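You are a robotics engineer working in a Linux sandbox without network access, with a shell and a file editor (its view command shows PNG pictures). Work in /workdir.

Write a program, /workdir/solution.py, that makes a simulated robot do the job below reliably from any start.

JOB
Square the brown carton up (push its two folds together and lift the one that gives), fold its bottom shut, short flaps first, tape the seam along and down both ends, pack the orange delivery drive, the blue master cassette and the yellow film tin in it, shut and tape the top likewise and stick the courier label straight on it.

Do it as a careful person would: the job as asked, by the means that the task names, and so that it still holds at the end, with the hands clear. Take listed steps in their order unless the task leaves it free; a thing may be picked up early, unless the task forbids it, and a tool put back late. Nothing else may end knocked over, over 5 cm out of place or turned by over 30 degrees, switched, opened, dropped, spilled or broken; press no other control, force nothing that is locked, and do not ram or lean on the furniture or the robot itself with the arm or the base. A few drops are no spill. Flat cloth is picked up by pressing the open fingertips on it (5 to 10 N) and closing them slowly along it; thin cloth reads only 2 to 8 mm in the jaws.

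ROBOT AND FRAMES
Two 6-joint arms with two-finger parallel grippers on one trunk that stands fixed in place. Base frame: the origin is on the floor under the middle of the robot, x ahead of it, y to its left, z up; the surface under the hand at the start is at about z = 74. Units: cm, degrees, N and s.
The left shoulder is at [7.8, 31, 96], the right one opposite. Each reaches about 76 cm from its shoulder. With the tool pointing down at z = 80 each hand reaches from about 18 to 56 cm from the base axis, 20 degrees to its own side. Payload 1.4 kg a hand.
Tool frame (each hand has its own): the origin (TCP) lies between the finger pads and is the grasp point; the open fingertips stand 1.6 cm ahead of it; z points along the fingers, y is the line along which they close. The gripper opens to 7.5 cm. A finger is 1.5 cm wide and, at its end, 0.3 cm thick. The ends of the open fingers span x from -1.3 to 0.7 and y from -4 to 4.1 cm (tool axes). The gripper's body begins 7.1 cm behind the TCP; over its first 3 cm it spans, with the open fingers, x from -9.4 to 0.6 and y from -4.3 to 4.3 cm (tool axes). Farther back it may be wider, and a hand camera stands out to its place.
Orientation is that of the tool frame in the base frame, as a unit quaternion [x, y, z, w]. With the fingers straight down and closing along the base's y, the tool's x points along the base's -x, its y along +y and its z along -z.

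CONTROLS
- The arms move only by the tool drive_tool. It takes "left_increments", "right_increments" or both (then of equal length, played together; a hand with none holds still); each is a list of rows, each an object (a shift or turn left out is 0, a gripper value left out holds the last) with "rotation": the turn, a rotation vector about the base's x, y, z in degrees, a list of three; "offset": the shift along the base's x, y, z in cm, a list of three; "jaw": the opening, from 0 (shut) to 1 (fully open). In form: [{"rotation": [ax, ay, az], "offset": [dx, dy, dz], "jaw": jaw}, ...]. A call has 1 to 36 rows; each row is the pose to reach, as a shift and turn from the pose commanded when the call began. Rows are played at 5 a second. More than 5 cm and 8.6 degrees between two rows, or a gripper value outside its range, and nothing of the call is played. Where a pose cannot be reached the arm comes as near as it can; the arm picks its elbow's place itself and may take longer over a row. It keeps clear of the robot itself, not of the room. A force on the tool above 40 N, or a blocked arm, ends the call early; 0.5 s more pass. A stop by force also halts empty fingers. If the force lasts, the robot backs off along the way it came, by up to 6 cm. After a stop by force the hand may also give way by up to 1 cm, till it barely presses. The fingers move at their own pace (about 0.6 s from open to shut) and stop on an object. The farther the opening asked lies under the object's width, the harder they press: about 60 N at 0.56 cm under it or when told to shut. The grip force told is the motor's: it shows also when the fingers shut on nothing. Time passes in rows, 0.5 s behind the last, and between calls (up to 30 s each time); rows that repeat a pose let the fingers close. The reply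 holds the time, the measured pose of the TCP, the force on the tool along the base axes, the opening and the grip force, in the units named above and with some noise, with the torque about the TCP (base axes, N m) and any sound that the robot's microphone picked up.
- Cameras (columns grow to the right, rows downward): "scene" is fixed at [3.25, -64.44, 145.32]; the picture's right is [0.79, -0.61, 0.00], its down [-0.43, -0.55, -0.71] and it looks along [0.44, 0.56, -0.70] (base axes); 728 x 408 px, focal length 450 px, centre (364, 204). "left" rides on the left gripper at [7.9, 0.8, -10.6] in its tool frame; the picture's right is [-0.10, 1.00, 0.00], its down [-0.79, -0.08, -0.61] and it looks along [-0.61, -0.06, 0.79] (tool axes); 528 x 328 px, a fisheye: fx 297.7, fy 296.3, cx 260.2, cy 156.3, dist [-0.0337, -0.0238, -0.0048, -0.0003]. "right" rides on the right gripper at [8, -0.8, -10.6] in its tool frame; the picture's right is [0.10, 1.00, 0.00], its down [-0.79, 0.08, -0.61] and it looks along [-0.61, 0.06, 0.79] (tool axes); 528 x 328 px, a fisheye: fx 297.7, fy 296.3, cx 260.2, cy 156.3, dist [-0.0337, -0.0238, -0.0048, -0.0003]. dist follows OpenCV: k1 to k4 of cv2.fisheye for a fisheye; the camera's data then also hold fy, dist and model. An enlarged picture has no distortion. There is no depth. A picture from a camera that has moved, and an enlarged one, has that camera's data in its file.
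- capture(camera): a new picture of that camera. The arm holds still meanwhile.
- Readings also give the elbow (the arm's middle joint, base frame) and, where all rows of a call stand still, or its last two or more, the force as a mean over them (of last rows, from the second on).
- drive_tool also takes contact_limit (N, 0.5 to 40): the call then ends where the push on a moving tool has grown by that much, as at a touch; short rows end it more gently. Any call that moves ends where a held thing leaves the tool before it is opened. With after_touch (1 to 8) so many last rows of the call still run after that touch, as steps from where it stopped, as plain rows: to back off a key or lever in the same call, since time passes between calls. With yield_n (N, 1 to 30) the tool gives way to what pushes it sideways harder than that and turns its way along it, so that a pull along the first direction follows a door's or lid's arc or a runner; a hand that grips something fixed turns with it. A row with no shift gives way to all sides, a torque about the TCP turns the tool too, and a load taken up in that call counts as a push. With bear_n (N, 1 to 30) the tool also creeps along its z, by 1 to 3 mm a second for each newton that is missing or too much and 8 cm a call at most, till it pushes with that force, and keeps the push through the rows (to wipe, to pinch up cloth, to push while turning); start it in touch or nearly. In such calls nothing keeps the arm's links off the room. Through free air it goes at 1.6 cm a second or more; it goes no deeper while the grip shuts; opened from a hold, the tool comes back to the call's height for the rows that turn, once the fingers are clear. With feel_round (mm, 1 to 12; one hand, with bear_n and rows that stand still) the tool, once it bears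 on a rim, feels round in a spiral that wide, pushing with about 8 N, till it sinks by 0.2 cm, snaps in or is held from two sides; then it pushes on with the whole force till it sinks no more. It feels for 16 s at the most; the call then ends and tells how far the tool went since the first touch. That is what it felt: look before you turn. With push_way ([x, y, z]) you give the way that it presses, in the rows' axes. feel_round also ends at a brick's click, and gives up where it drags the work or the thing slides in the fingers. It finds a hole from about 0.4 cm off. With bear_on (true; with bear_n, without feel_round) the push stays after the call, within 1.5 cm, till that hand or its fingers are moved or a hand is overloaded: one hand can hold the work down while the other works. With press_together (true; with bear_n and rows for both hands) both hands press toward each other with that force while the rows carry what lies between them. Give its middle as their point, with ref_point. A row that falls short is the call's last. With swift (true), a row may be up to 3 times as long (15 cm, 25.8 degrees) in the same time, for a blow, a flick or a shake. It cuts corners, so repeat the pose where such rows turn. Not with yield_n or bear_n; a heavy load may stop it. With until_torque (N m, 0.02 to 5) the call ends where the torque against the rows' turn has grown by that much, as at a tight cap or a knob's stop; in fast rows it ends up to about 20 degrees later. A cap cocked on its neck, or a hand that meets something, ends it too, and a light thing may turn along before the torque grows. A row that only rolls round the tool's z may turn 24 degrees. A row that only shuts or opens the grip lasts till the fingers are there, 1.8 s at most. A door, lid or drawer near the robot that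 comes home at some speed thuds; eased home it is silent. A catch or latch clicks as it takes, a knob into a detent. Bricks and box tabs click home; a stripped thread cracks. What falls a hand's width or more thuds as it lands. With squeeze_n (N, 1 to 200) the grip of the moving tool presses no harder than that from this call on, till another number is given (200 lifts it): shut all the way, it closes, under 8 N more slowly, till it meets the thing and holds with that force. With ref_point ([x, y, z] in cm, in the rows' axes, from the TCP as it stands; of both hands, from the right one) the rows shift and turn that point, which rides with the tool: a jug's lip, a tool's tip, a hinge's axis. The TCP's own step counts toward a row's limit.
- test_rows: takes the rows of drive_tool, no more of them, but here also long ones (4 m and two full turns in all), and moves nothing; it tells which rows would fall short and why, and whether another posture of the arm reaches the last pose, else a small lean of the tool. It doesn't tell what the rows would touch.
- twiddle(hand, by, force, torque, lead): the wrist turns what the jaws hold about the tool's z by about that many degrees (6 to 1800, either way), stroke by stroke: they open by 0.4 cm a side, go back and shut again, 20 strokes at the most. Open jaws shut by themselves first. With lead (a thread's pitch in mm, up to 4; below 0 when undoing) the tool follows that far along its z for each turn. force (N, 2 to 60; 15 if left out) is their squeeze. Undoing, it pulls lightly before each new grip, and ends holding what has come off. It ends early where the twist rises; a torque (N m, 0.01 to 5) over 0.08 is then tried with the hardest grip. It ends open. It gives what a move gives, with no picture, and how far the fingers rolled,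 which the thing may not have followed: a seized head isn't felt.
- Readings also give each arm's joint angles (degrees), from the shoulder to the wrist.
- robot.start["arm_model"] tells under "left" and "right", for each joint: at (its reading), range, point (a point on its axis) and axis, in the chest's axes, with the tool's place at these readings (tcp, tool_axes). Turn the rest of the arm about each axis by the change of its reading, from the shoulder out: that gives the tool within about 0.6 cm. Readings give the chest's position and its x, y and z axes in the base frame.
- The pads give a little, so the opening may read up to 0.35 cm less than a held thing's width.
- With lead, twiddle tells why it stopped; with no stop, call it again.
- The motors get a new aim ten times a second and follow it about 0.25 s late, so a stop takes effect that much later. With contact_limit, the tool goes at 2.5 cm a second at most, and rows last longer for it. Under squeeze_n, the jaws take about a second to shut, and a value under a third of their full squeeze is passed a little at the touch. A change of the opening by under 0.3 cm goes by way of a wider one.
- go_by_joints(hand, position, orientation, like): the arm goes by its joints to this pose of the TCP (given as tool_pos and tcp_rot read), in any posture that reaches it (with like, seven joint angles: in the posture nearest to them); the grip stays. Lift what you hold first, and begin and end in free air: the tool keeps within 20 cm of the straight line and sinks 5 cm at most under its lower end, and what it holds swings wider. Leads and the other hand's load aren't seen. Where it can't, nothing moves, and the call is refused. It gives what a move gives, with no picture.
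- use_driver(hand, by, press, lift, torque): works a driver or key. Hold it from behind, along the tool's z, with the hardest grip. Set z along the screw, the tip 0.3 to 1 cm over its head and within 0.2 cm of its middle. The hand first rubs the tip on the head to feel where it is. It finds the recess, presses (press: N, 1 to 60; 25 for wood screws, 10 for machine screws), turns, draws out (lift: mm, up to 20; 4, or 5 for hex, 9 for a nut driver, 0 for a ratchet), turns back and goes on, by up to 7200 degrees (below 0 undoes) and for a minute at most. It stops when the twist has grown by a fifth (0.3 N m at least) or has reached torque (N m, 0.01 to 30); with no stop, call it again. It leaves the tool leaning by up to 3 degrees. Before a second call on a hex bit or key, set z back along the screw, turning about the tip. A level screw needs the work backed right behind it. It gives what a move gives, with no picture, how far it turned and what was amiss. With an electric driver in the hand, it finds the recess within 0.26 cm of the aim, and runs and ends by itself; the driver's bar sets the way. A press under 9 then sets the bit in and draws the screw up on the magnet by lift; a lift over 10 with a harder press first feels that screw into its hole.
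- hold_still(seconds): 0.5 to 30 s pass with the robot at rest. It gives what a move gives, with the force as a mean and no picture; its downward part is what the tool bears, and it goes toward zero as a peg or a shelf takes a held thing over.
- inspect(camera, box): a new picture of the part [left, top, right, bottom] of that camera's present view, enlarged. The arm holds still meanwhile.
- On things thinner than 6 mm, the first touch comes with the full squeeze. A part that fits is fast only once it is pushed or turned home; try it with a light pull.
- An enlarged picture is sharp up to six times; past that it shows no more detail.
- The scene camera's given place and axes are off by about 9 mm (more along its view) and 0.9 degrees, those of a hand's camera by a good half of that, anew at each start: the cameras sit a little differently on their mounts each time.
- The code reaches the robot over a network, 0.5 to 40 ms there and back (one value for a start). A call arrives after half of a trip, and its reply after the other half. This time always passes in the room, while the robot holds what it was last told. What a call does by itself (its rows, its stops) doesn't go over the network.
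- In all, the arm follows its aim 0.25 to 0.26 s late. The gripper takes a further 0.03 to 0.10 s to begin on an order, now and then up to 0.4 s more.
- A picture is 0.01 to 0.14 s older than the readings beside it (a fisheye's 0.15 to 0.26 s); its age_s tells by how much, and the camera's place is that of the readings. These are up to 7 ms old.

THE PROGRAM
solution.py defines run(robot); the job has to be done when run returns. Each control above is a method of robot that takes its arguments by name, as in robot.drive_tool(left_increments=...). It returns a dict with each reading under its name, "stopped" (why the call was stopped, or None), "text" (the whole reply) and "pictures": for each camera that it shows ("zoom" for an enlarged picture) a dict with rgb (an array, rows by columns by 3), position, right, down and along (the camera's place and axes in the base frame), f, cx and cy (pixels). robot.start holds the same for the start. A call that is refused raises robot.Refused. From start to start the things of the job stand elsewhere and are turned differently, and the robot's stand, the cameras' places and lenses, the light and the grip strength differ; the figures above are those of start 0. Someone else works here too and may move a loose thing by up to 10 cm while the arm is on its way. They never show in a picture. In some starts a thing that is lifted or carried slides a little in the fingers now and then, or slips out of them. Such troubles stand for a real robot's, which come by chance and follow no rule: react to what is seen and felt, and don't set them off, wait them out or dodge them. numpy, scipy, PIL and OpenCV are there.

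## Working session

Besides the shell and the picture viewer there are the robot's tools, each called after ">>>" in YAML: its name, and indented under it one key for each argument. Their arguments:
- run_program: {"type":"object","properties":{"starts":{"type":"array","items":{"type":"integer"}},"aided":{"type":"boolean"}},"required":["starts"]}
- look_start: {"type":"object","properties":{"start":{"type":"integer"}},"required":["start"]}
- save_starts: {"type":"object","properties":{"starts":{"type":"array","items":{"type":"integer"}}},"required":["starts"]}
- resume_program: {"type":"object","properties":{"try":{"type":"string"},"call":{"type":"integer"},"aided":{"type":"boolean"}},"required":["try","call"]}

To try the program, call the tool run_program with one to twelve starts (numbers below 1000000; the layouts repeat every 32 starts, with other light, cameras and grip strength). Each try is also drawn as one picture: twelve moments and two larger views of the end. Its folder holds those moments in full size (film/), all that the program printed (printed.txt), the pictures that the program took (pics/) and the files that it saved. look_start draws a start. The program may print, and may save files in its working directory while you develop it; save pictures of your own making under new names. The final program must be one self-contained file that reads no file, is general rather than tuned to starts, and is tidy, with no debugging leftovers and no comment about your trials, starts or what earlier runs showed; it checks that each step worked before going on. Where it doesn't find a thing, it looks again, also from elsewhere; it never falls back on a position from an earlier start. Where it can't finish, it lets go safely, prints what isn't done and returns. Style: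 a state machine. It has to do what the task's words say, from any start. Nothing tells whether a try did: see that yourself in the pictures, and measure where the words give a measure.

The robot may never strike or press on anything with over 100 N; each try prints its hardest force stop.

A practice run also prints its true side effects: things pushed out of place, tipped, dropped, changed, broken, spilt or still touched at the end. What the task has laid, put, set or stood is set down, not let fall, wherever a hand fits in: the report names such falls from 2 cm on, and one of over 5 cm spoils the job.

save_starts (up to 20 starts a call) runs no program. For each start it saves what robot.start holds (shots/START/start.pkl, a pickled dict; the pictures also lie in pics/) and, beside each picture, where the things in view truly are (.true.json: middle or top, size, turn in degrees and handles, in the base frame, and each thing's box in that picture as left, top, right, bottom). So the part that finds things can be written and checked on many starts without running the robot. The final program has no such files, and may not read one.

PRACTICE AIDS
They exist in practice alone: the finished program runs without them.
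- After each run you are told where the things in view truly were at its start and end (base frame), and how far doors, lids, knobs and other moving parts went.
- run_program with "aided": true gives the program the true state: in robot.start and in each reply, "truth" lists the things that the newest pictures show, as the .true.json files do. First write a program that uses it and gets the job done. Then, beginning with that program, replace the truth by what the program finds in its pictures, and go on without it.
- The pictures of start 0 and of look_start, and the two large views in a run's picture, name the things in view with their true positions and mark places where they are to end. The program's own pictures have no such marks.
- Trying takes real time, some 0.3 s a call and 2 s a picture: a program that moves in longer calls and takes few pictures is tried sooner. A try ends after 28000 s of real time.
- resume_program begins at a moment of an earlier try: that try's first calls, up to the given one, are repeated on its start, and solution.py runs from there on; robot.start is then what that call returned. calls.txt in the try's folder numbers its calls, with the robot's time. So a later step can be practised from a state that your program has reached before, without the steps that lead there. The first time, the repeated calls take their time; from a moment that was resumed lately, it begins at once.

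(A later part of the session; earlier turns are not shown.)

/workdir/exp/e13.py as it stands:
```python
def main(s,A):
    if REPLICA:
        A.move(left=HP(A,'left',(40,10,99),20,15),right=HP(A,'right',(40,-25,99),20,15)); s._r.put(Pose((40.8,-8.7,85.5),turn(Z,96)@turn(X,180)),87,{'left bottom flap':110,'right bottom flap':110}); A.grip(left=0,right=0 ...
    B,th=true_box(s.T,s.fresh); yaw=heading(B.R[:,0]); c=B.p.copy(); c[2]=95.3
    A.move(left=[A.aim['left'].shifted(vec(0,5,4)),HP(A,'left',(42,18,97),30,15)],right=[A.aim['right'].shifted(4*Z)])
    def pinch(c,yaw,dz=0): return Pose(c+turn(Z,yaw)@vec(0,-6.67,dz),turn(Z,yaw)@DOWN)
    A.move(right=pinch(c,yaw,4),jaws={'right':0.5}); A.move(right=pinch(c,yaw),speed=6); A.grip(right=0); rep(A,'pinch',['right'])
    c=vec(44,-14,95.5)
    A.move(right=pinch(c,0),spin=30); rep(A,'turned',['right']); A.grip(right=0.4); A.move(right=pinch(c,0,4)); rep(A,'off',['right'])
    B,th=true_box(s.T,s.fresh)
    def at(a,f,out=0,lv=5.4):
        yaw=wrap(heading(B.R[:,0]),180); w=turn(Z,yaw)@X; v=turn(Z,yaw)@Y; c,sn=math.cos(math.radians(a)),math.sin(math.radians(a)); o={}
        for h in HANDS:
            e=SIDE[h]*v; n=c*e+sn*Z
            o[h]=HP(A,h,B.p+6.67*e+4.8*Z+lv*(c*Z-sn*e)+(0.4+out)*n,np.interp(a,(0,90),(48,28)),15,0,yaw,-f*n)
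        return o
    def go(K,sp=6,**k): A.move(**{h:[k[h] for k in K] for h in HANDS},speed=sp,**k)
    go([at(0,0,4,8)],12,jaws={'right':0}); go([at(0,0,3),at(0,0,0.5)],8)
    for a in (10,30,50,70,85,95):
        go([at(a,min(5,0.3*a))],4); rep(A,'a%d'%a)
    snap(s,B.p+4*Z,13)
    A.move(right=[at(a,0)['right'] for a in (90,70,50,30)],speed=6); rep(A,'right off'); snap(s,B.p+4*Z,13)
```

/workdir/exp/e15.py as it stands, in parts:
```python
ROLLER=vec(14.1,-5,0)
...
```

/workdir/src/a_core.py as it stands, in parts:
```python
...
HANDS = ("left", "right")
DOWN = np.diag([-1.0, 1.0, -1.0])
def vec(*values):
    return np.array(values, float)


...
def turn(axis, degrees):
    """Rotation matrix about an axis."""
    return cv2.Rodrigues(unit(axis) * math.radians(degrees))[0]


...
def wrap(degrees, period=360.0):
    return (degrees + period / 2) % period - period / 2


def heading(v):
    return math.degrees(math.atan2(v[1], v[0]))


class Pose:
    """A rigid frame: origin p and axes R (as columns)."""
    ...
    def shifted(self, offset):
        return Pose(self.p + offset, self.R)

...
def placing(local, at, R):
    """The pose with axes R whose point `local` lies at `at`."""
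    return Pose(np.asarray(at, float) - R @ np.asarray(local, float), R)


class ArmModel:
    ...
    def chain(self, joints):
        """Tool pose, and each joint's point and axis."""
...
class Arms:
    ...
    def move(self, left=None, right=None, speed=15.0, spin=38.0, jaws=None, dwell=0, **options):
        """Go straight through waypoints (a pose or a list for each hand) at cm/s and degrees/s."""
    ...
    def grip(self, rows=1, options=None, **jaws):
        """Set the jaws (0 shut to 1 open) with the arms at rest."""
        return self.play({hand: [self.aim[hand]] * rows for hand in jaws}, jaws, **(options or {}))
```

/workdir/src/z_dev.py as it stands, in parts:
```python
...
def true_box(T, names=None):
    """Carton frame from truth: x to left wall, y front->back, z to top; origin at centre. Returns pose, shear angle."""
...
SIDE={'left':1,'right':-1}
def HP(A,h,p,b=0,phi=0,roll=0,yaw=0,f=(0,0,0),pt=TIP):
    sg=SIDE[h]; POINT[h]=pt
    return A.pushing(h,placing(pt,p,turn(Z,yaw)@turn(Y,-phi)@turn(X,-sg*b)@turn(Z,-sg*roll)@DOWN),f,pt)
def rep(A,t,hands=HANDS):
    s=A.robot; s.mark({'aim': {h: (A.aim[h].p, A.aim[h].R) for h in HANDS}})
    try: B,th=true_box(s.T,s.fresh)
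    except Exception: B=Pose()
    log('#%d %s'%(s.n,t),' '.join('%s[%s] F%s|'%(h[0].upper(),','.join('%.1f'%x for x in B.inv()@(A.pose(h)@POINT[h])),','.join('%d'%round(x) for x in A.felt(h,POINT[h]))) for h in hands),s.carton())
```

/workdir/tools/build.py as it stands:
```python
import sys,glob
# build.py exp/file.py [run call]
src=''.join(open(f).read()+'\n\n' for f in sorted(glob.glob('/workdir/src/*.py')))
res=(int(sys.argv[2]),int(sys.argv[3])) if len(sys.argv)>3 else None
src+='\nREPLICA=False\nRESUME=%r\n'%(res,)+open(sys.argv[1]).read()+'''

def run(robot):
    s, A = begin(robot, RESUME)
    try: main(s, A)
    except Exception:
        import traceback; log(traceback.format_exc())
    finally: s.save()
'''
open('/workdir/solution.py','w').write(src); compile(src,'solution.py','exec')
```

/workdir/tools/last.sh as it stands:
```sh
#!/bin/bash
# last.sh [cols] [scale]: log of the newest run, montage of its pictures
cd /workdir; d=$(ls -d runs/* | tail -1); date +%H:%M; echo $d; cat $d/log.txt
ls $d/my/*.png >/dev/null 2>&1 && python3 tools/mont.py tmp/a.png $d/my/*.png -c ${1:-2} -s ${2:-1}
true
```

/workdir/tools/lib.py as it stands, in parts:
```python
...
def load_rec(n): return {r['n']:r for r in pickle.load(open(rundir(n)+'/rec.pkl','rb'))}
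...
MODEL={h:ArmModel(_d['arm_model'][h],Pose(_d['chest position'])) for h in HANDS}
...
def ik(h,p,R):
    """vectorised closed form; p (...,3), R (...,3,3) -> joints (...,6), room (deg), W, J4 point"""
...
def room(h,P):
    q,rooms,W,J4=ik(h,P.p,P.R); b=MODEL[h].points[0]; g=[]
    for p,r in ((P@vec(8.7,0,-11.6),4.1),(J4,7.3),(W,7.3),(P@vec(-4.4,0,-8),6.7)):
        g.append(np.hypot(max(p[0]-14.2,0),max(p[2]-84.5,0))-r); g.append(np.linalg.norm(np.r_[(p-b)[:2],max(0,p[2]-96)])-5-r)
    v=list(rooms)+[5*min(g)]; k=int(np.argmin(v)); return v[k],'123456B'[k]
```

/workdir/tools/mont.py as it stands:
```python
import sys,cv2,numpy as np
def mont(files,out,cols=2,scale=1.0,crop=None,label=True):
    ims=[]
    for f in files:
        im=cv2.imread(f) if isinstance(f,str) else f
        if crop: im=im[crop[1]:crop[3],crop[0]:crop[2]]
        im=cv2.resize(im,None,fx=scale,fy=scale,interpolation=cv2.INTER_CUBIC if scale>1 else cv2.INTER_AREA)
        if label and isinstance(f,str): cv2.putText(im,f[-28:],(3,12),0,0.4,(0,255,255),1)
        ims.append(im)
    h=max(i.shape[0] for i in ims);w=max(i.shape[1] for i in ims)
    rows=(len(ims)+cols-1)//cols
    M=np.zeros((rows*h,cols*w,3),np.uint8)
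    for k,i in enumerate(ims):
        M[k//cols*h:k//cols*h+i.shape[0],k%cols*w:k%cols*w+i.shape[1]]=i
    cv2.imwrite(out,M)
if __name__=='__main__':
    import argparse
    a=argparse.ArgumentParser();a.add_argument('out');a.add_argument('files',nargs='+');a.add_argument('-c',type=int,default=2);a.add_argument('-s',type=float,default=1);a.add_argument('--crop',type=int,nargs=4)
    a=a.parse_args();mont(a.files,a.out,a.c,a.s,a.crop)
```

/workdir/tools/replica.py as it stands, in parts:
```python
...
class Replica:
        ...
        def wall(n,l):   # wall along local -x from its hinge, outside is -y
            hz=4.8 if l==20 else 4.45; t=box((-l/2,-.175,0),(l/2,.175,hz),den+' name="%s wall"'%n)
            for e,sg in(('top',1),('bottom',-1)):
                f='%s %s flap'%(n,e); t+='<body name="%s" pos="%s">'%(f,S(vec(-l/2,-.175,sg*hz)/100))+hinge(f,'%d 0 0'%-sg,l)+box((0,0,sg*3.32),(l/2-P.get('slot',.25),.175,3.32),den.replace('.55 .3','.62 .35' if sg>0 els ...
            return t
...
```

```bash
cd /workdir && tools/last.sh 2 0.9
```

```text
04:25
runs/024_start7
#74 press L[-5.3,-0.3,-5.7] F0,0,18| R[0.0,1.8,-5.0] F0,-1,7| box 44.6,-13.6,85.4 y-88 r0 p180 th87 bot 96/97/90/90 top 0/0/1/0
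#75 right off L[-5.4,-0.3,-5.6] F0,0,18| R[-0.6,10.7,-8.4] F0,0,1| box 44.6,-13.7,85.4 y-88 r0 p180 th87 bot 96/96/90/90 top 0/0/1/0
#80 up L[-5.3,-0.3,-5.6] F0,0,18| R[-1.1,24.2,-8.5] F1,0,0| box 44.6,-13.6,85.4 y-88 r-0 p-180 th87 bot 96/96/90/90 top 0/0/1/0
     roller u-17.9 side-25.7 z2.5 F [-0.  1. -6.] []
#81 before L[-5.3,-0.4,-5.6] F0,0,18| R[16.6,-0.3,-1.7] F0,0,1| box 44.6,-13.7,85.4 y-88 r-0 p-180 th87 bot 96/96/90/90
     roller u-14.2 side-1.0 z-6.4 F [-5.  1. -5.] []
#82 f2 L[-5.3,-0.3,-5.6] F0,0,18| R[12.5,-0.7,-0.3] F2,1,-1| box 44.6,-13.7,85.4 y-88 r-0 p-180 th87 bot 96/96/90/90
     roller u-11.5 side-1.0 z-6.0 F [ 6.  0. -2.] []
  #83 heard: rip
#83 f7 L[-5.4,-0.3,-5.6] F0,0,18| R[11.5,-0.9,-1.1] F6,0,1| box 44.6,-13.7,85.4 y-88 r-0 p-180 th87 bot 96/96/90/90
     roller u-11.4 side-0.9 z-4.7 F [11. -1. -3.] []
  #84 heard: rip
#84 up L[-5.4,-0.3,-5.6] F0,0,19| R[11.6,-1.3,-4.7] F6,0,0| box 44.6,-13.6,85.4 y-88 r-0 p-180 th87 bot 96/96/90/90
     roller u-11.5 side-0.5 z-1.2 F [13. -2. -1.] []
#85 over L[-5.4,-0.3,-5.6] F0,0,19| R[11.3,3.4,-1.5] F4,0,1| box 44.6,-13.7,85.4 y-88 r-0 p-180 th87 bot 96/96/90/90
     roller u-11.2 side-4.9 z-4.5 F [10. -1. -2.] []
  #86 heard: snap
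#86 top L[-5.3,-0.4,-5.6] F0,0,18| R[11.4,4.5,-0.7] F6,2,3| box 44.5,-13.9,85.4 y-89 r-0 p-180 th87 bot 90/90/90/90
     roller u-11.3 side-6.1 z-5.3 F [10.  1.  0.] []
#88 top L[-4.9,-0.5,-5.6] F-2,1,19| R[11.7,4.5,-1.0] F7,1,2| box 43.4,-14.7,85.4 y-95 r-0 p180 th87 bot 90/90/90/90
     roller u-10.2 side-8.1 z-5.2 F [ 8. -1. -1.] []
```

View /workdir/tmp/a.png

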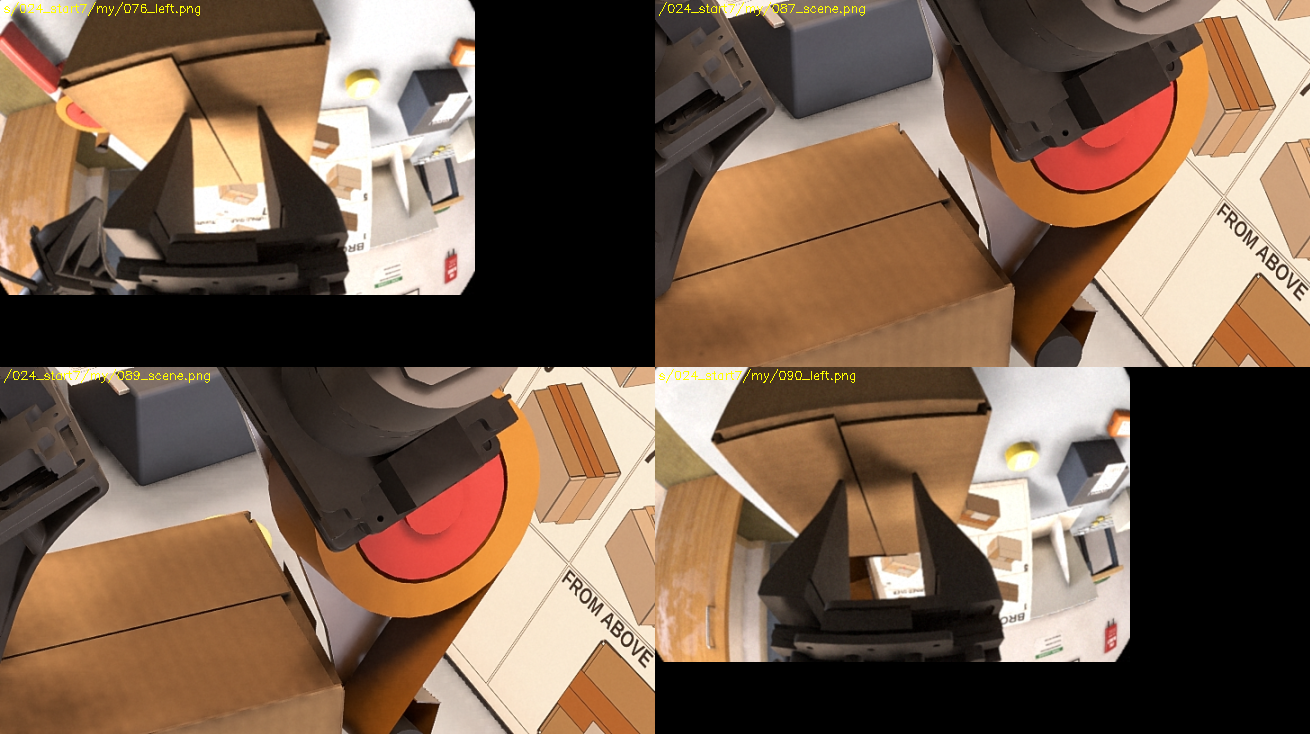

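```bash
cd /workdir
cat > tmp/an.py <<'EOF'
exec(open('/workdir/tools/lib.py').read())
M=MODEL['right']; ROLLER=vec(14.1,-5,0)
for rev,beta,hd,c in ((0,20,180,(44,-15)),(0,32,180,(44,-15)),(0,42,180,(42,-15)),(1,20,140,(46,-5)),(1,42,140,(46,-15)),(1,42,165,(42,-8)),(1,32,110,(48,-24))):
  hold=Pose((-6.3,-1.7,0),turn(Y,-beta)@turn(Z,180*rev)@DOWN); d=turn(Z,hd)@X; F=np.array([d,np.cross(d,Z),Z]); print('rev',rev,'beta',beta,'hd',hd)
  for u,z,a in ((-11.6,-3,10),(0,1.25,15),(11.6,-3,45)):
    ca,sa=math.cos(math.radians(a)),math.sin(math.radians(a)); gx=-Z*ca-d*sa; gy=-d*ca+Z*sa; r=vec(*c,90.4+z)+u*d
    P=placing(ROLLER,r,np.array([gx,gy,np.cross(gx,gy)]).T)@hold; q=ik('right',P.p,P.R)[0]; _,pts,ax=M.chain(q); J=np.radians(np.cross(ax,r-pts))@F.T
    C=J.T@(np.degrees(J)/M.STIFFNESS[:,None]); print('   ',u,q.round(),'uu %.2f ss %.2f zz %.2f us %.2f uz %.2f sz %.2f'%(C[0,0],C[1,1],C[2,2],C[0,1],C[0,2],C[1,2]))
rec=load_rec(24)
for n in (83,86): print(rec[n]['reply']['text'][-300:]); print([k for k in rec[n]['reply']])
EOF
python3 tmp/an.py
```

```text
rev 0 beta 20 hd 180
    -11.6 [-2. 58. 29. 90. 20. 83.] uu 1.20 ss 0.80 zz 0.64 us 0.15 uz -0.12 sz 0.37
    0 [-3. 17. 87. 70. 19. 80.] uu 1.23 ss 0.68 zz 0.55 us 0.15 uz -0.19 sz 0.37
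    11.6 [ -9. -37. 152.  45.  15.  64.] uu 0.91 ss 0.55 zz 0.79 us 0.25 uz -0.52 sz 0.29
rev 0 beta 32 hd 180
    -11.6 [-2. 62. 14. 97. 32. 87.] uu 1.36 ss 0.97 zz 0.62 us 0.18 uz -0.14 sz 0.41
    0 [-2. 13. 84. 71. 31. 86.] uu 1.39 ss 0.84 zz 0.54 us 0.20 uz -0.24 sz 0.40
    11.6 [ -7. -51. 152.  44.  27.  78.] uu 0.98 ss 0.75 zz 0.88 us 0.35 uz -0.59 sz 0.29
rev 0 beta 42 hd 180
    -11.6 [-0. 46. 37. 87. 42. 89.] uu 1.53 ss 1.09 zz 0.58 us 0.19 uz -0.20 sz 0.43
    0 [-1.  7. 86. 73. 42. 89.] uu 1.53 ss 0.97 zz 0.52 us 0.21 uz -0.29 sz 0.42
    11.6 [ -2. -66. 150.  52.  40.  87.] uu 1.03 ss 0.88 zz 0.98 us 0.38 uz -0.69 sz 0.29
rev 1 beta 20 hd 140
    -11.6 [ 12.  11.  95.   7.  58. -24.] uu 1.80 ss 0.95 zz 0.93 us -0.23 uz -0.50 sz 0.72
    0 [ 32.  -4. 103.  10.  78. -20.] uu 1.44 ss 1.15 zz 1.02 us -0.07 uz -0.35 sz 0.87
    11.6 [ 78.   4. 120. -16. 130. -34.] uu 1.19 ss 0.87 zz 0.69 us 0.67 uz -0.21 sz 0.29
rev 1 beta 42 hd 140
    -11.6 [  3.  21.  66.  51.  62. -41.] uu 2.08 ss 1.40 zz 0.65 us -0.19 uz -0.48 sz 0.58
    0 [ 21.   1.  83.  47.  78. -30.] uu 1.67 ss 1.58 zz 0.69 us -0.15 uz -0.46 sz 0.72
    11.6 [ 75.  -4. 114.  25. 138. -17.] uu 1.20 ss 1.06 zz 0.66 us 0.72 uz -0.47 sz 0.11
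rev 1 beta 42 hd 165
    -11.6 [ 14.  32.  49.  64.  54. -53.] uu 2.25 ss 1.34 zz 0.60 us -0.06 uz -0.48 sz 0.46
    0 [ 27.   2.  81.  53.  64. -44.] uu 1.97 ss 1.38 zz 0.66 us -0.17 uz -0.59 sz 0.58
    11.6 [ 88. -26. 132.  21. 129. -28.] uu 0.96 ss 1.31 zz 0.69 us 0.67 uz -0.42 sz 0.25
rev 1 beta 32 hd 110
    -11.6 [-11.   3.  96.  25.  69. -25.] uu 1.75 ss 1.32 zz 0.78 us -0.24 uz -0.42 sz 0.78
    0 [ 14.  -6.  97.  31.  92. -16.] uu 1.42 ss 1.48 zz 0.80 us 0.09 uz -0.22 sz 0.84
    11.6 [ 59.  12. 100.  19. 145. -14.] uu 1.42 ss 0.69 zz 0.64 us 0.66 uz -0.45 sz 0.05

right_grip_force: 51.7
right_joint angles: [0.3, 45.9, 0.0, 48.2, 69.7, 30.6, 96.9]
right_elbow: [27.01, -29.9, 114.4]
right joints allow a turn about the tool's z of: [10.0, -30.0]
chest position: [-0.01, -0.0, 96.0]
chest axes: [[1.0, 0.0, 0.0], [0.0, 1.0, -0.0001], [0.0, 0.0001, 1.0]]
heard: rip
['stopped', 'text', 't', 'left_tool_pos', 'left_tcp_rot', 'left_force', 'left_wrist_torque', 'left_width', 'left_grip_force', 'left_joint angles', 'left_elbow', 'right_tool_pos', 'right_tcp_rot', 'right_force', 'right_wrist_torque', 'right_width', 'right_grip_force', 'right_joint angles', 'right_elbow', "right joints allow a turn about the tool's z of", 'chest position', 'chest axes', 'heard', 'truth', 'pictures']
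ght_grip_force: 52.0
right_joint angles: [-0.2, 35.6, 0.0, 60.6, 67.4, 41.5, 86.8]
right_elbow: [23.41, -30.1, 117.51]
right joints allow a turn about the tool's z of: [20.0, -40.0]
chest position: [-0.01, 0.01, 96.0]
chest axes: [[1.0, 0.0, 0.0], [0.0, 1.0, -0.0001], [0.0, 0.0001, 1.0]]
heard: snap
['stopped', 'text', 't', 'left_tool_pos', 'left_tcp_rot', 'left_force', 'left_wrist_torque', 'left_width', 'left_grip_force', 'left_joint angles', 'left_elbow', 'right_tool_pos', 'right_tcp_rot', 'right_force', 'right_wrist_torque', 'right_width', 'right_grip_force', 'right_joint angles', 'right_elbow', "right joints allow a turn about the tool's z of", 'chest position', 'chest axes', 'heard', 'truth', 'pictures']
```

```bash
cd /workdir && cat >> tools/lib.py <<'EOF'
def ikf(h,p,R,loads):
    """closed-form joints plus commanded joints under loads [(force,point offset from p)]; rooms of both"""
    M=MODEL[h]; q,rooms,W,J4=ik(h,p,R); a=np.radians(q); f=np.stack([np.cos(a[...,0]),np.sin(a[...,0]),0*a[...,0]],-1); l=np.cross(Z,f)
    S=M.points[0]*vec(1,1,0)+96*Z+2*f; E=S+26.4*(f*np.sin(a[...,1:2])+Z*np.cos(a[...,1:2])); e=(W-J4)/7.4
    ax=[Z+0*f,l,l,l,np.cross(l,e),R[...,2]+0*f]; pt=[S-2*f,S,E,J4,W,W]
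    dq=np.stack([sum((np.cross(ax[k],p+o-pt[k])*F).sum(-1) for F,o in loads) for k in range(6)],-1)/M.STIFFNESS
    return q,np.minimum(rooms,np.minimum(q+dq-M.low,M.high-q-dq)),W,dq
EOF
cat > tmp/an.py <<'EOF'
exec(open('/workdir/tools/lib.py').read())
ROLLER=vec(14.1,-5,0)
way=[(-11.6,-4.5,[-20,-10,0,8,15],7,3),(-11.6,1,[-20,-10,0,10,20,30],5,3),(-10,2,[-10,0,10,20,30],3,-14),(0,1.25,[0,10,20,30],3,-12),(10,1.25,[15,25,35],3,-8),(11.6,0,[45],-7,-3),(11.6,-5,[45],-7,-3),(11.6,-6,[25],-7,-3)]
for rev,beta in ((0,20),(0,32),(0,42),(1,0),(1,10),(1,20),(1,33)):
    hold=Pose((-6.3,-1.7,0),turn(Y,-beta)@turn(Z,180*rev)@DOWN); print('rev',rev,'beta',beta)
    for hd in range(90,200,15):
        d=turn(Z,hd)@X; cs=np.array([(x,y,0) for x in (38,43,48) for y in range(-36,12,3)],float); tot=np.full(len(cs),99.); why=np.zeros(len(cs),int)
        for top in (84.3,90.5):
            for i,(s,z,As,fu,fz) in enumerate(way):
                best=np.full(len(cs),-99.); bw=np.zeros(len(cs),int)
                for a in As:
                    ca,sa=math.cos(math.radians(a)),math.sin(math.radians(a)); gx=-Z*ca-d*sa; gy=-d*ca+Z*sa; r=s*d+(top+z)*Z
                    G=placing(ROLLER,r,np.array([gx,gy,np.cross(gx,gy)]).T); P=G@hold
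                    q,rm,W,dq=ikf('right',cs+P.p,P.R,[(4.7*Z,G@vec(1.5,0,0)-P.p),(fu*d+fz*Z,r-P.p)]); r=rm.min(-1); bw=np.where(r>best,rm.argmin(-1)+1+10*i,bw); best=np.maximum(best,r)
                why=np.where(best<tot,bw,why); tot=np.minimum(tot,best)
        if tot.max()>2: print('   hd',hd,'  '.join('x%d: y%d %.0f/%d ok %s'%(x,cs[k,1],tot[k],why[k],(lambda v:'%d..%d'%(v.min(),v.max()) if len(v) else '-')(cs[(cs[:,0]==x)&(tot>8),1])) for x in (38,43,48) for k in [np.where(cs[:,0]==x,tot,-999).argmax()]))
print('min gun yaw for reversed pick')
for beta in (10,20,33):
    hold=Pose((-6.3,-1.7,0),turn(Y,-beta)@turn(Z,180)@DOWN)
    print(beta,[(g,[y for y in range(0,360,5) if room('right',Pose((*g,76.9),turn(Z,y))@hold)[0]>5][0:99:98][:1],[y for y in range(0,360,5) if room('right',Pose((*g,76.9),turn(Z,y))@hold)[0]>5][-1]-360) for g in ((42,-58),(42,-42),(50,-32),(58,-43))])
EOF
python3 tmp/an.py
```

```text
rev 0 beta 20
   hd 150 x38: y-30 -25/54 ok -  x43: y-33 1/63 ok -  x48: y-36 2/4 ok -
   hd 165 x38: y-21 -10/62 ok -  x43: y-24 3/63 ok -  x48: y-24 3/63 ok -
   hd 180 x38: y-15 -4/54 ok -  x43: y-15 3/4 ok -  x48: y-9 4/63 ok -
   hd 195 x38: y-6 3/4 ok -  x43: y3 -2/3 ok -  x48: y3 -27/3 ok -
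rev 0 beta 32
   hd 150 x38: y-27 -36/56 ok -  x43: y-33 2/63 ok -  x48: y-33 -0/63 ok -
   hd 165 x38: y-15 -23/56 ok -  x43: y-24 3/63 ok -  x48: y-24 3/4 ok -
   hd 180 x38: y-15 3/54 ok -  x43: y-15 2/4 ok -  x48: y-6 2/46 ok -
rev 0 beta 42
   hd 150 x38: y-30 -40/54 ok -  x43: y-36 -1/4 ok -  x48: y-33 3/63 ok -
   hd 165 x38: y-6 -36/56 ok -  x43: y-24 3/62 ok -  x48: y-21 3/63 ok -
   hd 180 x38: y-15 -3/62 ok -  x43: y-12 3/63 ok -  x48: y-3 -3/4 ok -
   hd 195 x38: y-3 3/63 ok -  x43: y3 -12/3 ok -  x48: y-9 -28/3 ok -
rev 1 beta 0
   hd 90 x38: y-27 17/33 ok -33..-6  x43: y-27 20/64 ok -36..-6  x48: y-27 24/4 ok -36..-9
   hd 105 x38: y-18 19/64 ok -27..3  x43: y-15 23/4 ok -30..3  x48: y-15 24/4 ok -36..0
   hd 120 x38: y-6 23/4 ok -18..9  x43: y-6 24/4 ok -21..9  x48: y-6 27/64 ok -27..9
   hd 135 x38: y6 25/4 ok -12..9  x43: y9 31/4 ok -15..9  x48: y9 36/64 ok -15..9
   hd 150 x38: y9 22/64 ok -6..9  x43: y9 23/64 ok -6..9  x48: y9 24/64 ok -6..9
   hd 165 x38: y9 13/64 ok 3..9  x43: y9 12/64 ok 6..9  x48: y9 13/64 ok 6..9
   hd 180 x38: y9 4/64 ok -  x43: y9 4/64 ok -  x48: y9 5/64 ok -
rev 1 beta 10
   hd 90 x38: y-36 17/73 ok -36..-21  x43: y-36 24/73 ok -36..-12  x48: y-36 33/55 ok -36..-12
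   hd 105 x38: y-27 17/73 ok -33..-3  x43: y-24 25/55 ok -36..-3  x48: y-24 32/55 ok -36..-3
   hd 120 x38: y-15 21/55 ok -24..6  x43: y-15 30/73 ok -27..6  x48: y-12 36/55 ok -33..6
   hd 135 x38: y-3 30/55 ok -18..9  x43: y-3 38/55 ok -18..9  x48: y3 43/55 ok -21..9
   hd 150 x38: y9 40/64 ok -9..9  x43: y9 40/64 ok -9..9  x48: y9 40/64 ok -12..9
   hd 165 x38: y9 31/64 ok 0..9  x43: y9 30/64 ok -3..9  x48: y9 28/3 ok -3..9
   hd 180 x38: y9 16/63 ok 6..9  x43: y9 19/63 ok 6..9  x48: y3 12/5 ok 0..6
   hd 195 x38: y9 6/63 ok -  x43: y6 2/3 ok -  x48: y6 -22/3 ok -
rev 1 beta 20
   hd 90 x38: y-36 15/55 ok -36..-24  x43: y-36 21/55 ok -36..-18  x48: y-36 26/55 ok -36..-18
   hd 105 x38: y-33 18/55 ok -36..-9  x43: y-33 25/73 ok -36..-9  x48: y-33 33/73 ok -36..-9
   hd 120 x38: y-24 18/55 ok -33..0  x43: y-21 26/55 ok -33..0  x48: y-21 34/55 ok -36..0
   hd 135 x38: y-12 23/55 ok -24..9  x43: y-9 31/55 ok -24..9  x48: y-9 39/55 ok -27..9
   hd 150 x38: y9 35/55 ok -15..9  x43: y3 42/55 ok -15..9  x48: y3 44/3 ok -18..9
   hd 165 x38: y9 41/63 ok -6..9  x43: y6 35/63 ok -6..9  x48: y3 24/3 ok -9..9
   hd 180 x38: y9 22/63 ok 3..9  x43: y6 18/63 ok 3..9  x48: y-3 4/3 ok -
   hd 195 x38: y9 8/3 ok -  x43: y0 -6/3 ok -  x48: y0 -29/3 ok -
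rev 1 beta 33
   hd 90 x38: y-36 15/55 ok -36..-33  x43: y-36 18/55 ok -36..-27  x48: y-36 21/55 ok -36..-27
   hd 105 x38: y-36 18/55 ok -36..-21  x43: y-36 24/55 ok -36..-18  x48: y-36 29/55 ok -36..-18
   hd 120 x38: y-36 20/63 ok -36..-9  x43: y-30 26/55 ok -36..-6  x48: y-30 34/55 ok -36..-6
   hd 135 x38: y-27 20/55 ok -36..3  x43: y-21 28/55 ok -36..3  x48: y-18 35/55 ok -36..3
   hd 150 x38: y9 27/55 ok -27..9  x43: y-9 34/63 ok -30..9  x48: y-9 35/3 ok -27..9
   hd 165 x38: y3 38/55 ok -21..9  x43: y0 29/3 ok -18..9  x48: y-9 16/3 ok -18..0
   hd 180 x38: y3 21/63 ok -9..9  x43: y-3 12/3 ok -9..0  x48: y-6 -7/3 ok -
   hd 195 x38: y0 6/4 ok -  x43: y0 -13/3 ok -  x48: y-9 -31/3 ok -
min gun yaw for reversed pick
10 [((42, -58), [15], -95), ((42, -42), [30], -70), ((50, -32), [50], -55), ((58, -43), [40], -70)]
20 [((42, -58), [15], -90), ((42, -42), [30], -65), ((50, -32), [45], -55), ((58, -43), [40], -70)]
33 [((42, -58), [10], -90), ((42, -42), [25], -65), ((50, -32), [45], -50), ((58, -43), [40], -70)]
```

```bash
cd /workdir
sed -i "s/for a in (10,30,50,70,85,95)/for a in (10,20,30,40,50,70,85,95)/" exp/e13.py; python3 tools/build.py exp/e13.py 21 50
```

```text
(no output)
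```

>>> resume_program:
  try: "021_start7"
  call: 50
  aided: true

```text
start 7: the program ran to its end; ended at 91 s after 20 calls; force stops 0; side effects: cc carton is still touched; cc carton back bottom is still touched; cc carton front bottom is still touched; picture: runs/025_start7/film.png
truly, at the start (base frame, cm): brown carton middle [38.5, -2.8, 74.2], turned -79.0 degrees; orange delivery drive middle [51.6, 28.0, 75.0], turned -88.0 degrees; brown carton inside top [34.4, -3.6, 80.8], turned -79.0 degrees; blue master cassette middle [37.4, 24.3, 74.8], turned -139.0 degrees; yellow film tin middle [60.0, 6.1, 75.0], turned -176.0 degrees; courier label middle [59.3, 22.2, 81.5], turned -86.0 degrees; brown carton front bottom flap middle [30.5, -4.3, 74.2], turned to 0.0 degrees (shut 90.0, open 0.0); brown carton back bottom flap middle [32.9, -17.1, 75.0], turned to 0.0 degrees (shut 90.0, open 0.0); brown carton left bottom flap middle [30.2, -0.8, 74.8], turned to 0.0 degrees (shut 90.0, open 0.0); brown carton back wall middle [40.9, -15.5, 75.0], turned to 178.0 degrees (shut 90.0, open 0.0); brown carton left wall middle [37.8, 0.7, 74.8], turned to 2.0 degrees (shut 90.0, open 0.0); brown carton right bottom flap middle [34.0, -20.4, 74.4], turned to -0.0 degrees (shut 90.0, open 0.0); brown carton right wall middle [41.6, -19.0, 74.4], turned to 2.0 degrees (shut 90.0, open 0.0); brown carton front top flap middle [46.5, -1.2, 74.2], turned to 0.0 degrees (shut 90.0, open 0.0); brown carton left top flap middle [45.4, 2.1, 74.8], turned to 0.0 degrees (shut 90.0, open 0.0); brown carton back top flap middle [48.9, -14.0, 75.0], turned to 0.0 degrees (shut 90.0, open 0.0)
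truly, at the end (base frame, cm): brown carton middle [44.9, -7.5, 85.4], turned -179.0 degrees; orange delivery drive middle [51.6, 28.0, 75.0], turned -88.0 degrees; brown carton inside top [45.0, -14.1, 89.7], turned -179.0 degrees; blue master cassette middle [37.4, 24.3, 74.8], turned -139.0 degrees; yellow film tin middle [60.0, 6.1, 75.0], turned -176.0 degrees; courier label middle [59.3, 22.2, 81.5], turned -86.0 degrees; brown carton back bottom flap middle [44.6, -20.6, 93.8], turned to 2.1 degrees (shut 90.0, open 0.0); brown carton front bottom flap middle [44.8, -7.5, 93.5], turned to 2.1 degrees (shut 90.0, open 0.0); brown carton back wall middle [44.7, -20.9, 85.6], turned to 92.3 degrees (shut 90.0, open 0.0); brown carton right bottom flap middle [36.7, -14.4, 92.5], turned to 40.2 degrees (shut 90.0, open 0.0); brown carton left bottom flap middle [52.8, -13.8, 92.5], turned to 40.9 degrees (shut 90.0, open 0.0); brown carton front top flap middle [44.9, -7.5, 77.3], turned to -2.2 degrees (shut 90.0, open 0.0); brown carton right wall middle [34.6, -14.5, 85.5], turned to 87.7 degrees (shut 90.0, open 0.0); brown carton left wall middle [54.9, -14.0, 85.5], turned to 87.7 degrees (shut 90.0, open 0.0); brown carton right top flap middle [34.6, -14.6, 77.8], turned to -0.0 degrees (shut 90.0, open 0.0); brown carton back top flap middle [44.7, -21.0, 77.5], turned to 1.3 degrees (shut 90.0, open 0.0)
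truly, parts that move: brown carton front bottom flap turns from 90 (shut) to 0 (open) degrees: 0 at the start, -2.3 to 4 on the way, 2.1 at the end; brown carton back bottom flap turns from 90 (shut) to 0 (open) degrees: 0 at the start, -2.5 to 3.9 on the way, 2.1 at the end; brown carton left bottom flap turns from 90 (shut) to 0 (open) degrees: 0 at the start, 0 to 82.2 on the way, 40.9 at the end; brown carton back wall turns from 90 (shut) to 0 (open) degrees: 178 at the start, 90.2 to 178 on the way, 92.3 at the end; brown carton left wall turns from 90 (shut) to 0 (open) degrees: 2 at the start, 2 to 89.9 on the way, 87.7 at the end; brown carton right bottom flap turns from 90 (shut) to 0 (open) degrees: -0 at the start, -0 to 81.7 on the way, 40.2 at the end; brown carton right wall turns from 90 (shut) to 0 (open) degrees: 2 at the start, 2 to 89.9 on the way, 87.7 at the end; brown carton front top flap turns from 90 (shut) to 0 (open) degrees: 0 at the start, -2.2 to 3.5 on the way, -2.2 at the end
```

```bash
cd /workdir && tools/last.sh 2 0.9
```

```text
04:29
runs/025_start7
#54 pinch R[0.7,6.7,-8.5] F0,0,1| box 40.9,-9.6,85.4 y11 r0 p180 th88 bot 41/40/-1/2
#55 turned R[-0.5,6.4,-8.0] F0,0,-1| box 44.5,-13.9,85.8 y-88 r-2 p-180 th85 bot 41/40/-1/0
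#57 off R[-0.3,6.6,-12.2] F0,0,-2| box 44.4,-14.0,85.4 y-88 r0 p-180 th84 bot 40/40/-1/-1
#60 a10 L[-0.5,-6.2,-10.5] F-1,4,2| R[0.2,6.6,-10.2] F0,-3,1| box 44.5,-13.8,85.4 y-90 r-0 p180 th87 bot 41/40/1/1
#61 a20 L[-0.8,-5.8,-10.5] F-2,8,4| R[0.6,6.3,-10.2] F0,-7,4| box 44.7,-13.8,85.4 y-91 r-0 p-180 th90 bot 41/40/4/3
#62 a30 L[-0.7,-6.0,-7.3] F0,7,1| R[0.0,6.3,-9.2] F0,-8,4| box 44.9,-13.6,85.6 y-89 r0 p179 th90 bot 41/40/3/3
#63 a40 L[-0.7,-5.9,-7.2] F0,8,3| R[-0.0,6.3,-7.9] F0,-9,2| box 44.9,-13.7,85.4 y-89 r0 p-180 th90 bot 41/40/3/3 top 0/0/1/0
#64 a50 L[-0.6,-5.9,-6.8] F0,9,5| R[0.0,6.3,-7.2] F0,-10,3| box 44.9,-13.7,85.4 y-89 r0 p-180 th90 bot 41/40/3/3 top 0/0/1/0
#65 a70 L[-0.4,-6.0,-3.8] F0,8,3| R[-0.3,6.3,-5.5] F0,-9,4| box 44.8,-13.3,85.4 y-88 r-0 p-180 th86 bot 40/40/0/0 top 0/0/1/0
#66 a85 L[-0.5,-5.9,-3.8] F-1,7,7| R[-0.2,6.3,-3.8] F0,-9,4| box 44.8,-13.6,85.4 y-88 r-0 p-180 th86 bot 40/40/0/0
#67 a95 L[-0.5,-6.0,-3.7] F-2,7,9| R[-0.1,6.3,-3.6] F-1,-9,6| box 44.7,-13.7,85.4 y-88 r-0 p180 th87 bot 40/40/1/0
#69 right off L[-0.7,-6.0,-3.8] F-1,7,9| R[0.2,6.6,-8.5] F0,-6,0| box 44.8,-14.2,85.5 y-89 r-0 p179 th88 bot 40/40/2/2 top 0/0/-2/1
```

```bash
cd /workdir
cat > exp/e16.py <<'EOF'
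def main(s,A):
    B,th=true_box(s.T,s.fresh); yaw=heading(B.R[:,0]); c=B.p.copy(); c[2]=95.3
    A.move(left=[A.aim['left'].shifted(vec(0,3,7)),HP(A,'left',(42,18,97),30,15)],right=[A.aim['right'].shifted(7*Z)])
    def pinch(c,yaw,dz=0): return Pose(c+turn(Z,yaw)@vec(0,-6.67,dz),turn(Z,yaw)@DOWN)
    A.move(right=pinch(c,yaw,4),jaws={'right':0.5}); A.move(right=pinch(c,yaw),speed=6); A.grip(right=0); rep(A,'pinch',['right'])
    c=vec(44,-8,95.5)
    A.move(right=pinch(c,-15),spin=30); rep(A,'turned',['right']); A.grip(right=0.4); A.move(right=pinch(c,-15,4)); rep(A,'off',['right'])
    B,th=true_box(s.T,s.fresh)
    def at(a,f,out=0,lv=5.4,du=0):
        yaw=wrap(heading(B.R[:,0]),180); w=turn(Z,yaw)@X; v=turn(Z,yaw)@Y; c,sn=math.cos(math.radians(a)),math.sin(math.radians(a)); o={}
        for h in HANDS:
            e=SIDE[h]*v; n=c*e+sn*Z
            o[h]=HP(A,h,B.p+6.67*e+4.8*Z+lv*(c*Z-sn*e)+(0.4+out)*n+SIDE[h]*du*w,np.interp(a,(0,90),(48,28)),15,0,yaw,-f*n)
        return o
    def go(K,sp=6,**k): A.move(**{h:[k[h] for k in K] for h in HANDS},speed=sp,**k)
    go([at(0,0,4,8)],12,jaws={'right':0}); go([at(0,0,3,-2,4),at(0,0,0.5,-2,4)],8)
    for f in (2,3,4,5,6,7): go([at(0,f,0,-2,4)],3); rep(A,'square %d'%f)
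    go([at(0,0,3,-2,4)]); rep(A,'free'); B,th=true_box(s.T,s.fresh); go([at(0,0,3),at(0,0,0.5)],8)
    for a in (10,20,30,40,50,70):
        go([at(a,min(5,0.3*a))],4); rep(A,'a%d'%a)
EOF
python3 tools/build.py exp/e16.py 21 61
```

```text
(no output)
```

>>> resume_program:
  try: "021_start7"
  call: 61
  aided: true

```text
start 7: the program ran to its end; ended at 116 s after 23 calls; force stops 0; side effects: cc carton back bottom is still touched; cc carton front bottom is still touched; picture: runs/026_start7/film.png
truly, at the start (base frame, cm): brown carton middle [38.5, -2.8, 74.2], turned -79.0 degrees; orange delivery drive middle [51.6, 28.0, 75.0], turned -88.0 degrees; brown carton inside top [34.4, -3.6, 80.8], turned -79.0 degrees; blue master cassette middle [37.4, 24.3, 74.8], turned -139.0 degrees; yellow film tin middle [60.0, 6.1, 75.0], turned -176.0 degrees; courier label middle [59.3, 22.2, 81.5], turned -86.0 degrees; brown carton front bottom flap middle [30.5, -4.3, 74.2], turned to 0.0 degrees (shut 90.0, open 0.0); brown carton back bottom flap middle [32.9, -17.1, 75.0], turned to 0.0 degrees (shut 90.0, open 0.0); brown carton left bottom flap middle [30.2, -0.8, 74.8], turned to 0.0 degrees (shut 90.0, open 0.0); brown carton back wall middle [40.9, -15.5, 75.0], turned to 178.0 degrees (shut 90.0, open 0.0); brown carton left wall middle [37.8, 0.7, 74.8], turned to 2.0 degrees (shut 90.0, open 0.0); brown carton right bottom flap middle [34.0, -20.4, 74.4], turned to -0.0 degrees (shut 90.0, open 0.0); brown carton right wall middle [41.6, -19.0, 74.4], turned to 2.0 degrees (shut 90.0, open 0.0); brown carton front top flap middle [46.5, -1.2, 74.2], turned to 0.0 degrees (shut 90.0, open 0.0); brown carton left top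 flap middle [45.4, 2.1, 74.8], turned to 0.0 degrees (shut 90.0, open 0.0); brown carton back top flap middle [48.9, -14.0, 75.0], turned to 0.0 degrees (shut 90.0, open 0.0)
truly, at the end (base frame, cm): brown carton middle [46.8, -2.0, 85.4], turned 160.0 degrees; orange delivery drive middle [51.6, 28.0, 75.0], turned -88.0 degrees; brown carton inside top [44.5, -8.3, 89.6], turned 160.0 degrees; blue master cassette middle [37.4, 24.3, 74.8], turned -139.0 degrees; yellow film tin middle [60.0, 6.1, 75.0], turned -176.0 degrees; courier label middle [59.3, 22.2, 81.5], turned -86.0 degrees; brown carton back bottom flap middle [42.7, -11.4, 91.4], turned to 68.4 degrees (shut 90.0, open 0.0); brown carton front bottom flap middle [45.8, -4.7, 91.9], turned to 60.3 degrees (shut 90.0, open 0.0); brown carton right bottom flap middle [37.7, -5.9, 89.9], turned to 88.9 degrees (shut 90.0, open 0.0); brown carton back wall middle [41.6, -14.3, 85.4], turned to 92.4 degrees (shut 90.0, open 0.0); brown carton left bottom flap middle [50.7, -10.4, 89.8], turned to 89.5 degrees (shut 90.0, open 0.0); brown carton right wall middle [34.7, -4.6, 85.4], turned to 87.6 degrees (shut 90.0, open 0.0); brown carton left wall middle [53.7, -11.7, 85.4], turned to 87.6 degrees (shut 90.0, open 0.0); brown carton back top flap middle [41.7, -14.3, 77.3], turned to 1.1 degrees (shut 90.0, open 0.0); brown carton front top flap middle [46.8, -2.0, 77.3], turned to 0.4 degrees (shut 90.0, open 0.0); brown carton right top flap middle [34.7, -4.6, 77.6], turned to -0.0 degrees (shut 90.0, open 0.0)
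truly, parts that move: brown carton front bottom flap turns from 90 (shut) to 0 (open) degrees: 0 at the start, -1.4 to 60.3 on the way, 60.3 at the end; brown carton back bottom flap turns from 90 (shut) to 0 (open) degrees: 0 at the start, -1.4 to 68.4 on the way, 68.4 at the end; brown carton left bottom flap turns from 90 (shut) to 0 (open) degrees: 0 at the start, 0 to 157.8 on the way, 89.5 at the end; brown carton back wall turns from 90 (shut) to 0 (open) degrees: 178 at the start, 91.3 to 178 on the way, 92.4 at the end; brown carton left wall turns from 90 (shut) to 0 (open) degrees: 2 at the start, 2 to 88.7 on the way, 87.6 at the end; brown carton right bottom flap turns from 90 (shut) to 0 (open) degrees: -0 at the start, -0 to 153.2 on the way, 88.9 at the end; brown carton right wall turns from 90 (shut) to 0 (open) degrees: 2 at the start, 2 to 88.7 on the way, 87.6 at the end; brown carton front top flap turns from 90 (shut) to 0 (open) degrees: 0 at the start, 0 to 1.4 on the way, 0.4 at the end
```

```bash
cd /workdir && tools/last.sh 2 0.9
```

```text
04:33
runs/026_start7
#65 pinch R[0.8,6.5,-8.6] F0,0,1| box 41.0,-9.5,85.4 y7 r-0 p180 th87 bot 102/103/-1/3 top 0/0/1/0
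#66 turned R[-0.2,6.1,-8.2] F1,0,0| box 44.4,-8.2,85.8 y-103 r-2 p-179 th87 bot 102/103/-1/0 top 0/0/1/0
#68 off R[-0.1,6.4,-12.2] F0,0,-1| box 44.2,-8.2,85.4 y-103 r0 p180 th87 bot 102/102/-1/0 top 0/0/1/0
#71 square 2 L[3.6,-6.4,-3.4] F0,1,0| R[-4.2,6.7,-3.2] F0,-1,0| box 44.2,-8.2,85.4 y-103 r0 p180 th87 bot 102/102/-1/0 top 0/0/1/0
#72 square 3 L[3.6,-6.3,-3.4] F1,1,0| R[-4.2,6.6,-3.2] F-1,-2,0| box 44.2,-8.2,85.4 y-103 r0 p180 th87 bot 99/99/-1/0 top 0/0/1/0
#73 square 4 L[3.5,-6.3,-3.5] F1,2,0| R[-4.1,6.7,-3.3] F-1,-1,0| box 44.2,-8.2,85.4 y-105 r0 p180 th87 bot 99/99/-1/0 top 0/0/1/0
#74 square 5 L[3.5,-6.3,-3.5] F1,2,0| R[-4.1,6.7,-3.3] F-1,-2,0| box 44.1,-8.2,85.4 y-107 r-0 p-180 th87 bot 93/90/-1/0 top 0/0/1/0
#75 square 6 L[3.4,-6.3,-3.5] F2,2,0| R[-4.1,6.6,-3.3] F-2,-3,0| box 44.1,-8.3,85.4 y-109 r0 p-180 th87 bot 89/86/-1/0 top 0/0/1/0
#76 square 7 L[3.3,-6.3,-3.6] F2,3,0| R[-3.9,6.7,-3.3] F-2,-3,0| box 44.1,-8.3,85.5 y-112 r-0 p-180 th89 bot 89/86/-1/0 top 0/0/1/0
#77 free L[2.9,-10.5,-2.8] F0,0,0| R[-2.5,10.2,-2.9] F0,1,0| box 44.0,-8.2,85.4 y-110 r0 p180 th87 bot 89/86/-1/0 top 0/0/1/0
#79 a10 L[-0.2,-5.8,-9.9] F1,2,0| R[-0.3,6.3,-10.5] F-1,-3,1| box 44.2,-8.1,85.4 y-110 r0 p180 th87 bot 89/86/5/4 top 0/0/1/0
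#80 a20 L[-0.3,-5.3,-9.8] F1,5,2| R[-0.3,5.4,-10.4] F-2,-5,3| box 44.2,-8.0,85.4 y-110 r0 p180 th87 bot 89/86/11/12 top 0/0/1/0
#81 a30 L[-0.3,-5.0,-9.7] F1,6,4| R[-0.3,4.8,-10.2] F-3,-7,5| box 44.2,-8.0,85.4 y-110 r0 p180 th88 bot 89/87/14/19 top 0/0/1/0
#82 a40 L[-0.3,-4.3,-9.5] F1,7,5| R[-0.3,4.0,-9.9] F-4,-6,7| box 44.2,-8.0,85.4 y-110 r0 p180 th88 bot 89/87/22/29 top 0/0/1/0
#83 a50 L[-0.3,-3.4,-9.1] F1,6,6| R[-0.3,3.1,-9.3] F-3,-5,7| box 44.2,-8.2,85.4 y-110 r0 p180 th88 bot 89/88/35/42 top 0/0/0/1
#84 a70 L[-0.3,-2.1,-7.8] F1,4,7| R[-0.3,1.9,-7.6] F-2,-3,7| box 44.2,-8.2,85.4 y-110 r0 p180 th88 bot 89/88/60/68 top 0/0/0/1
```

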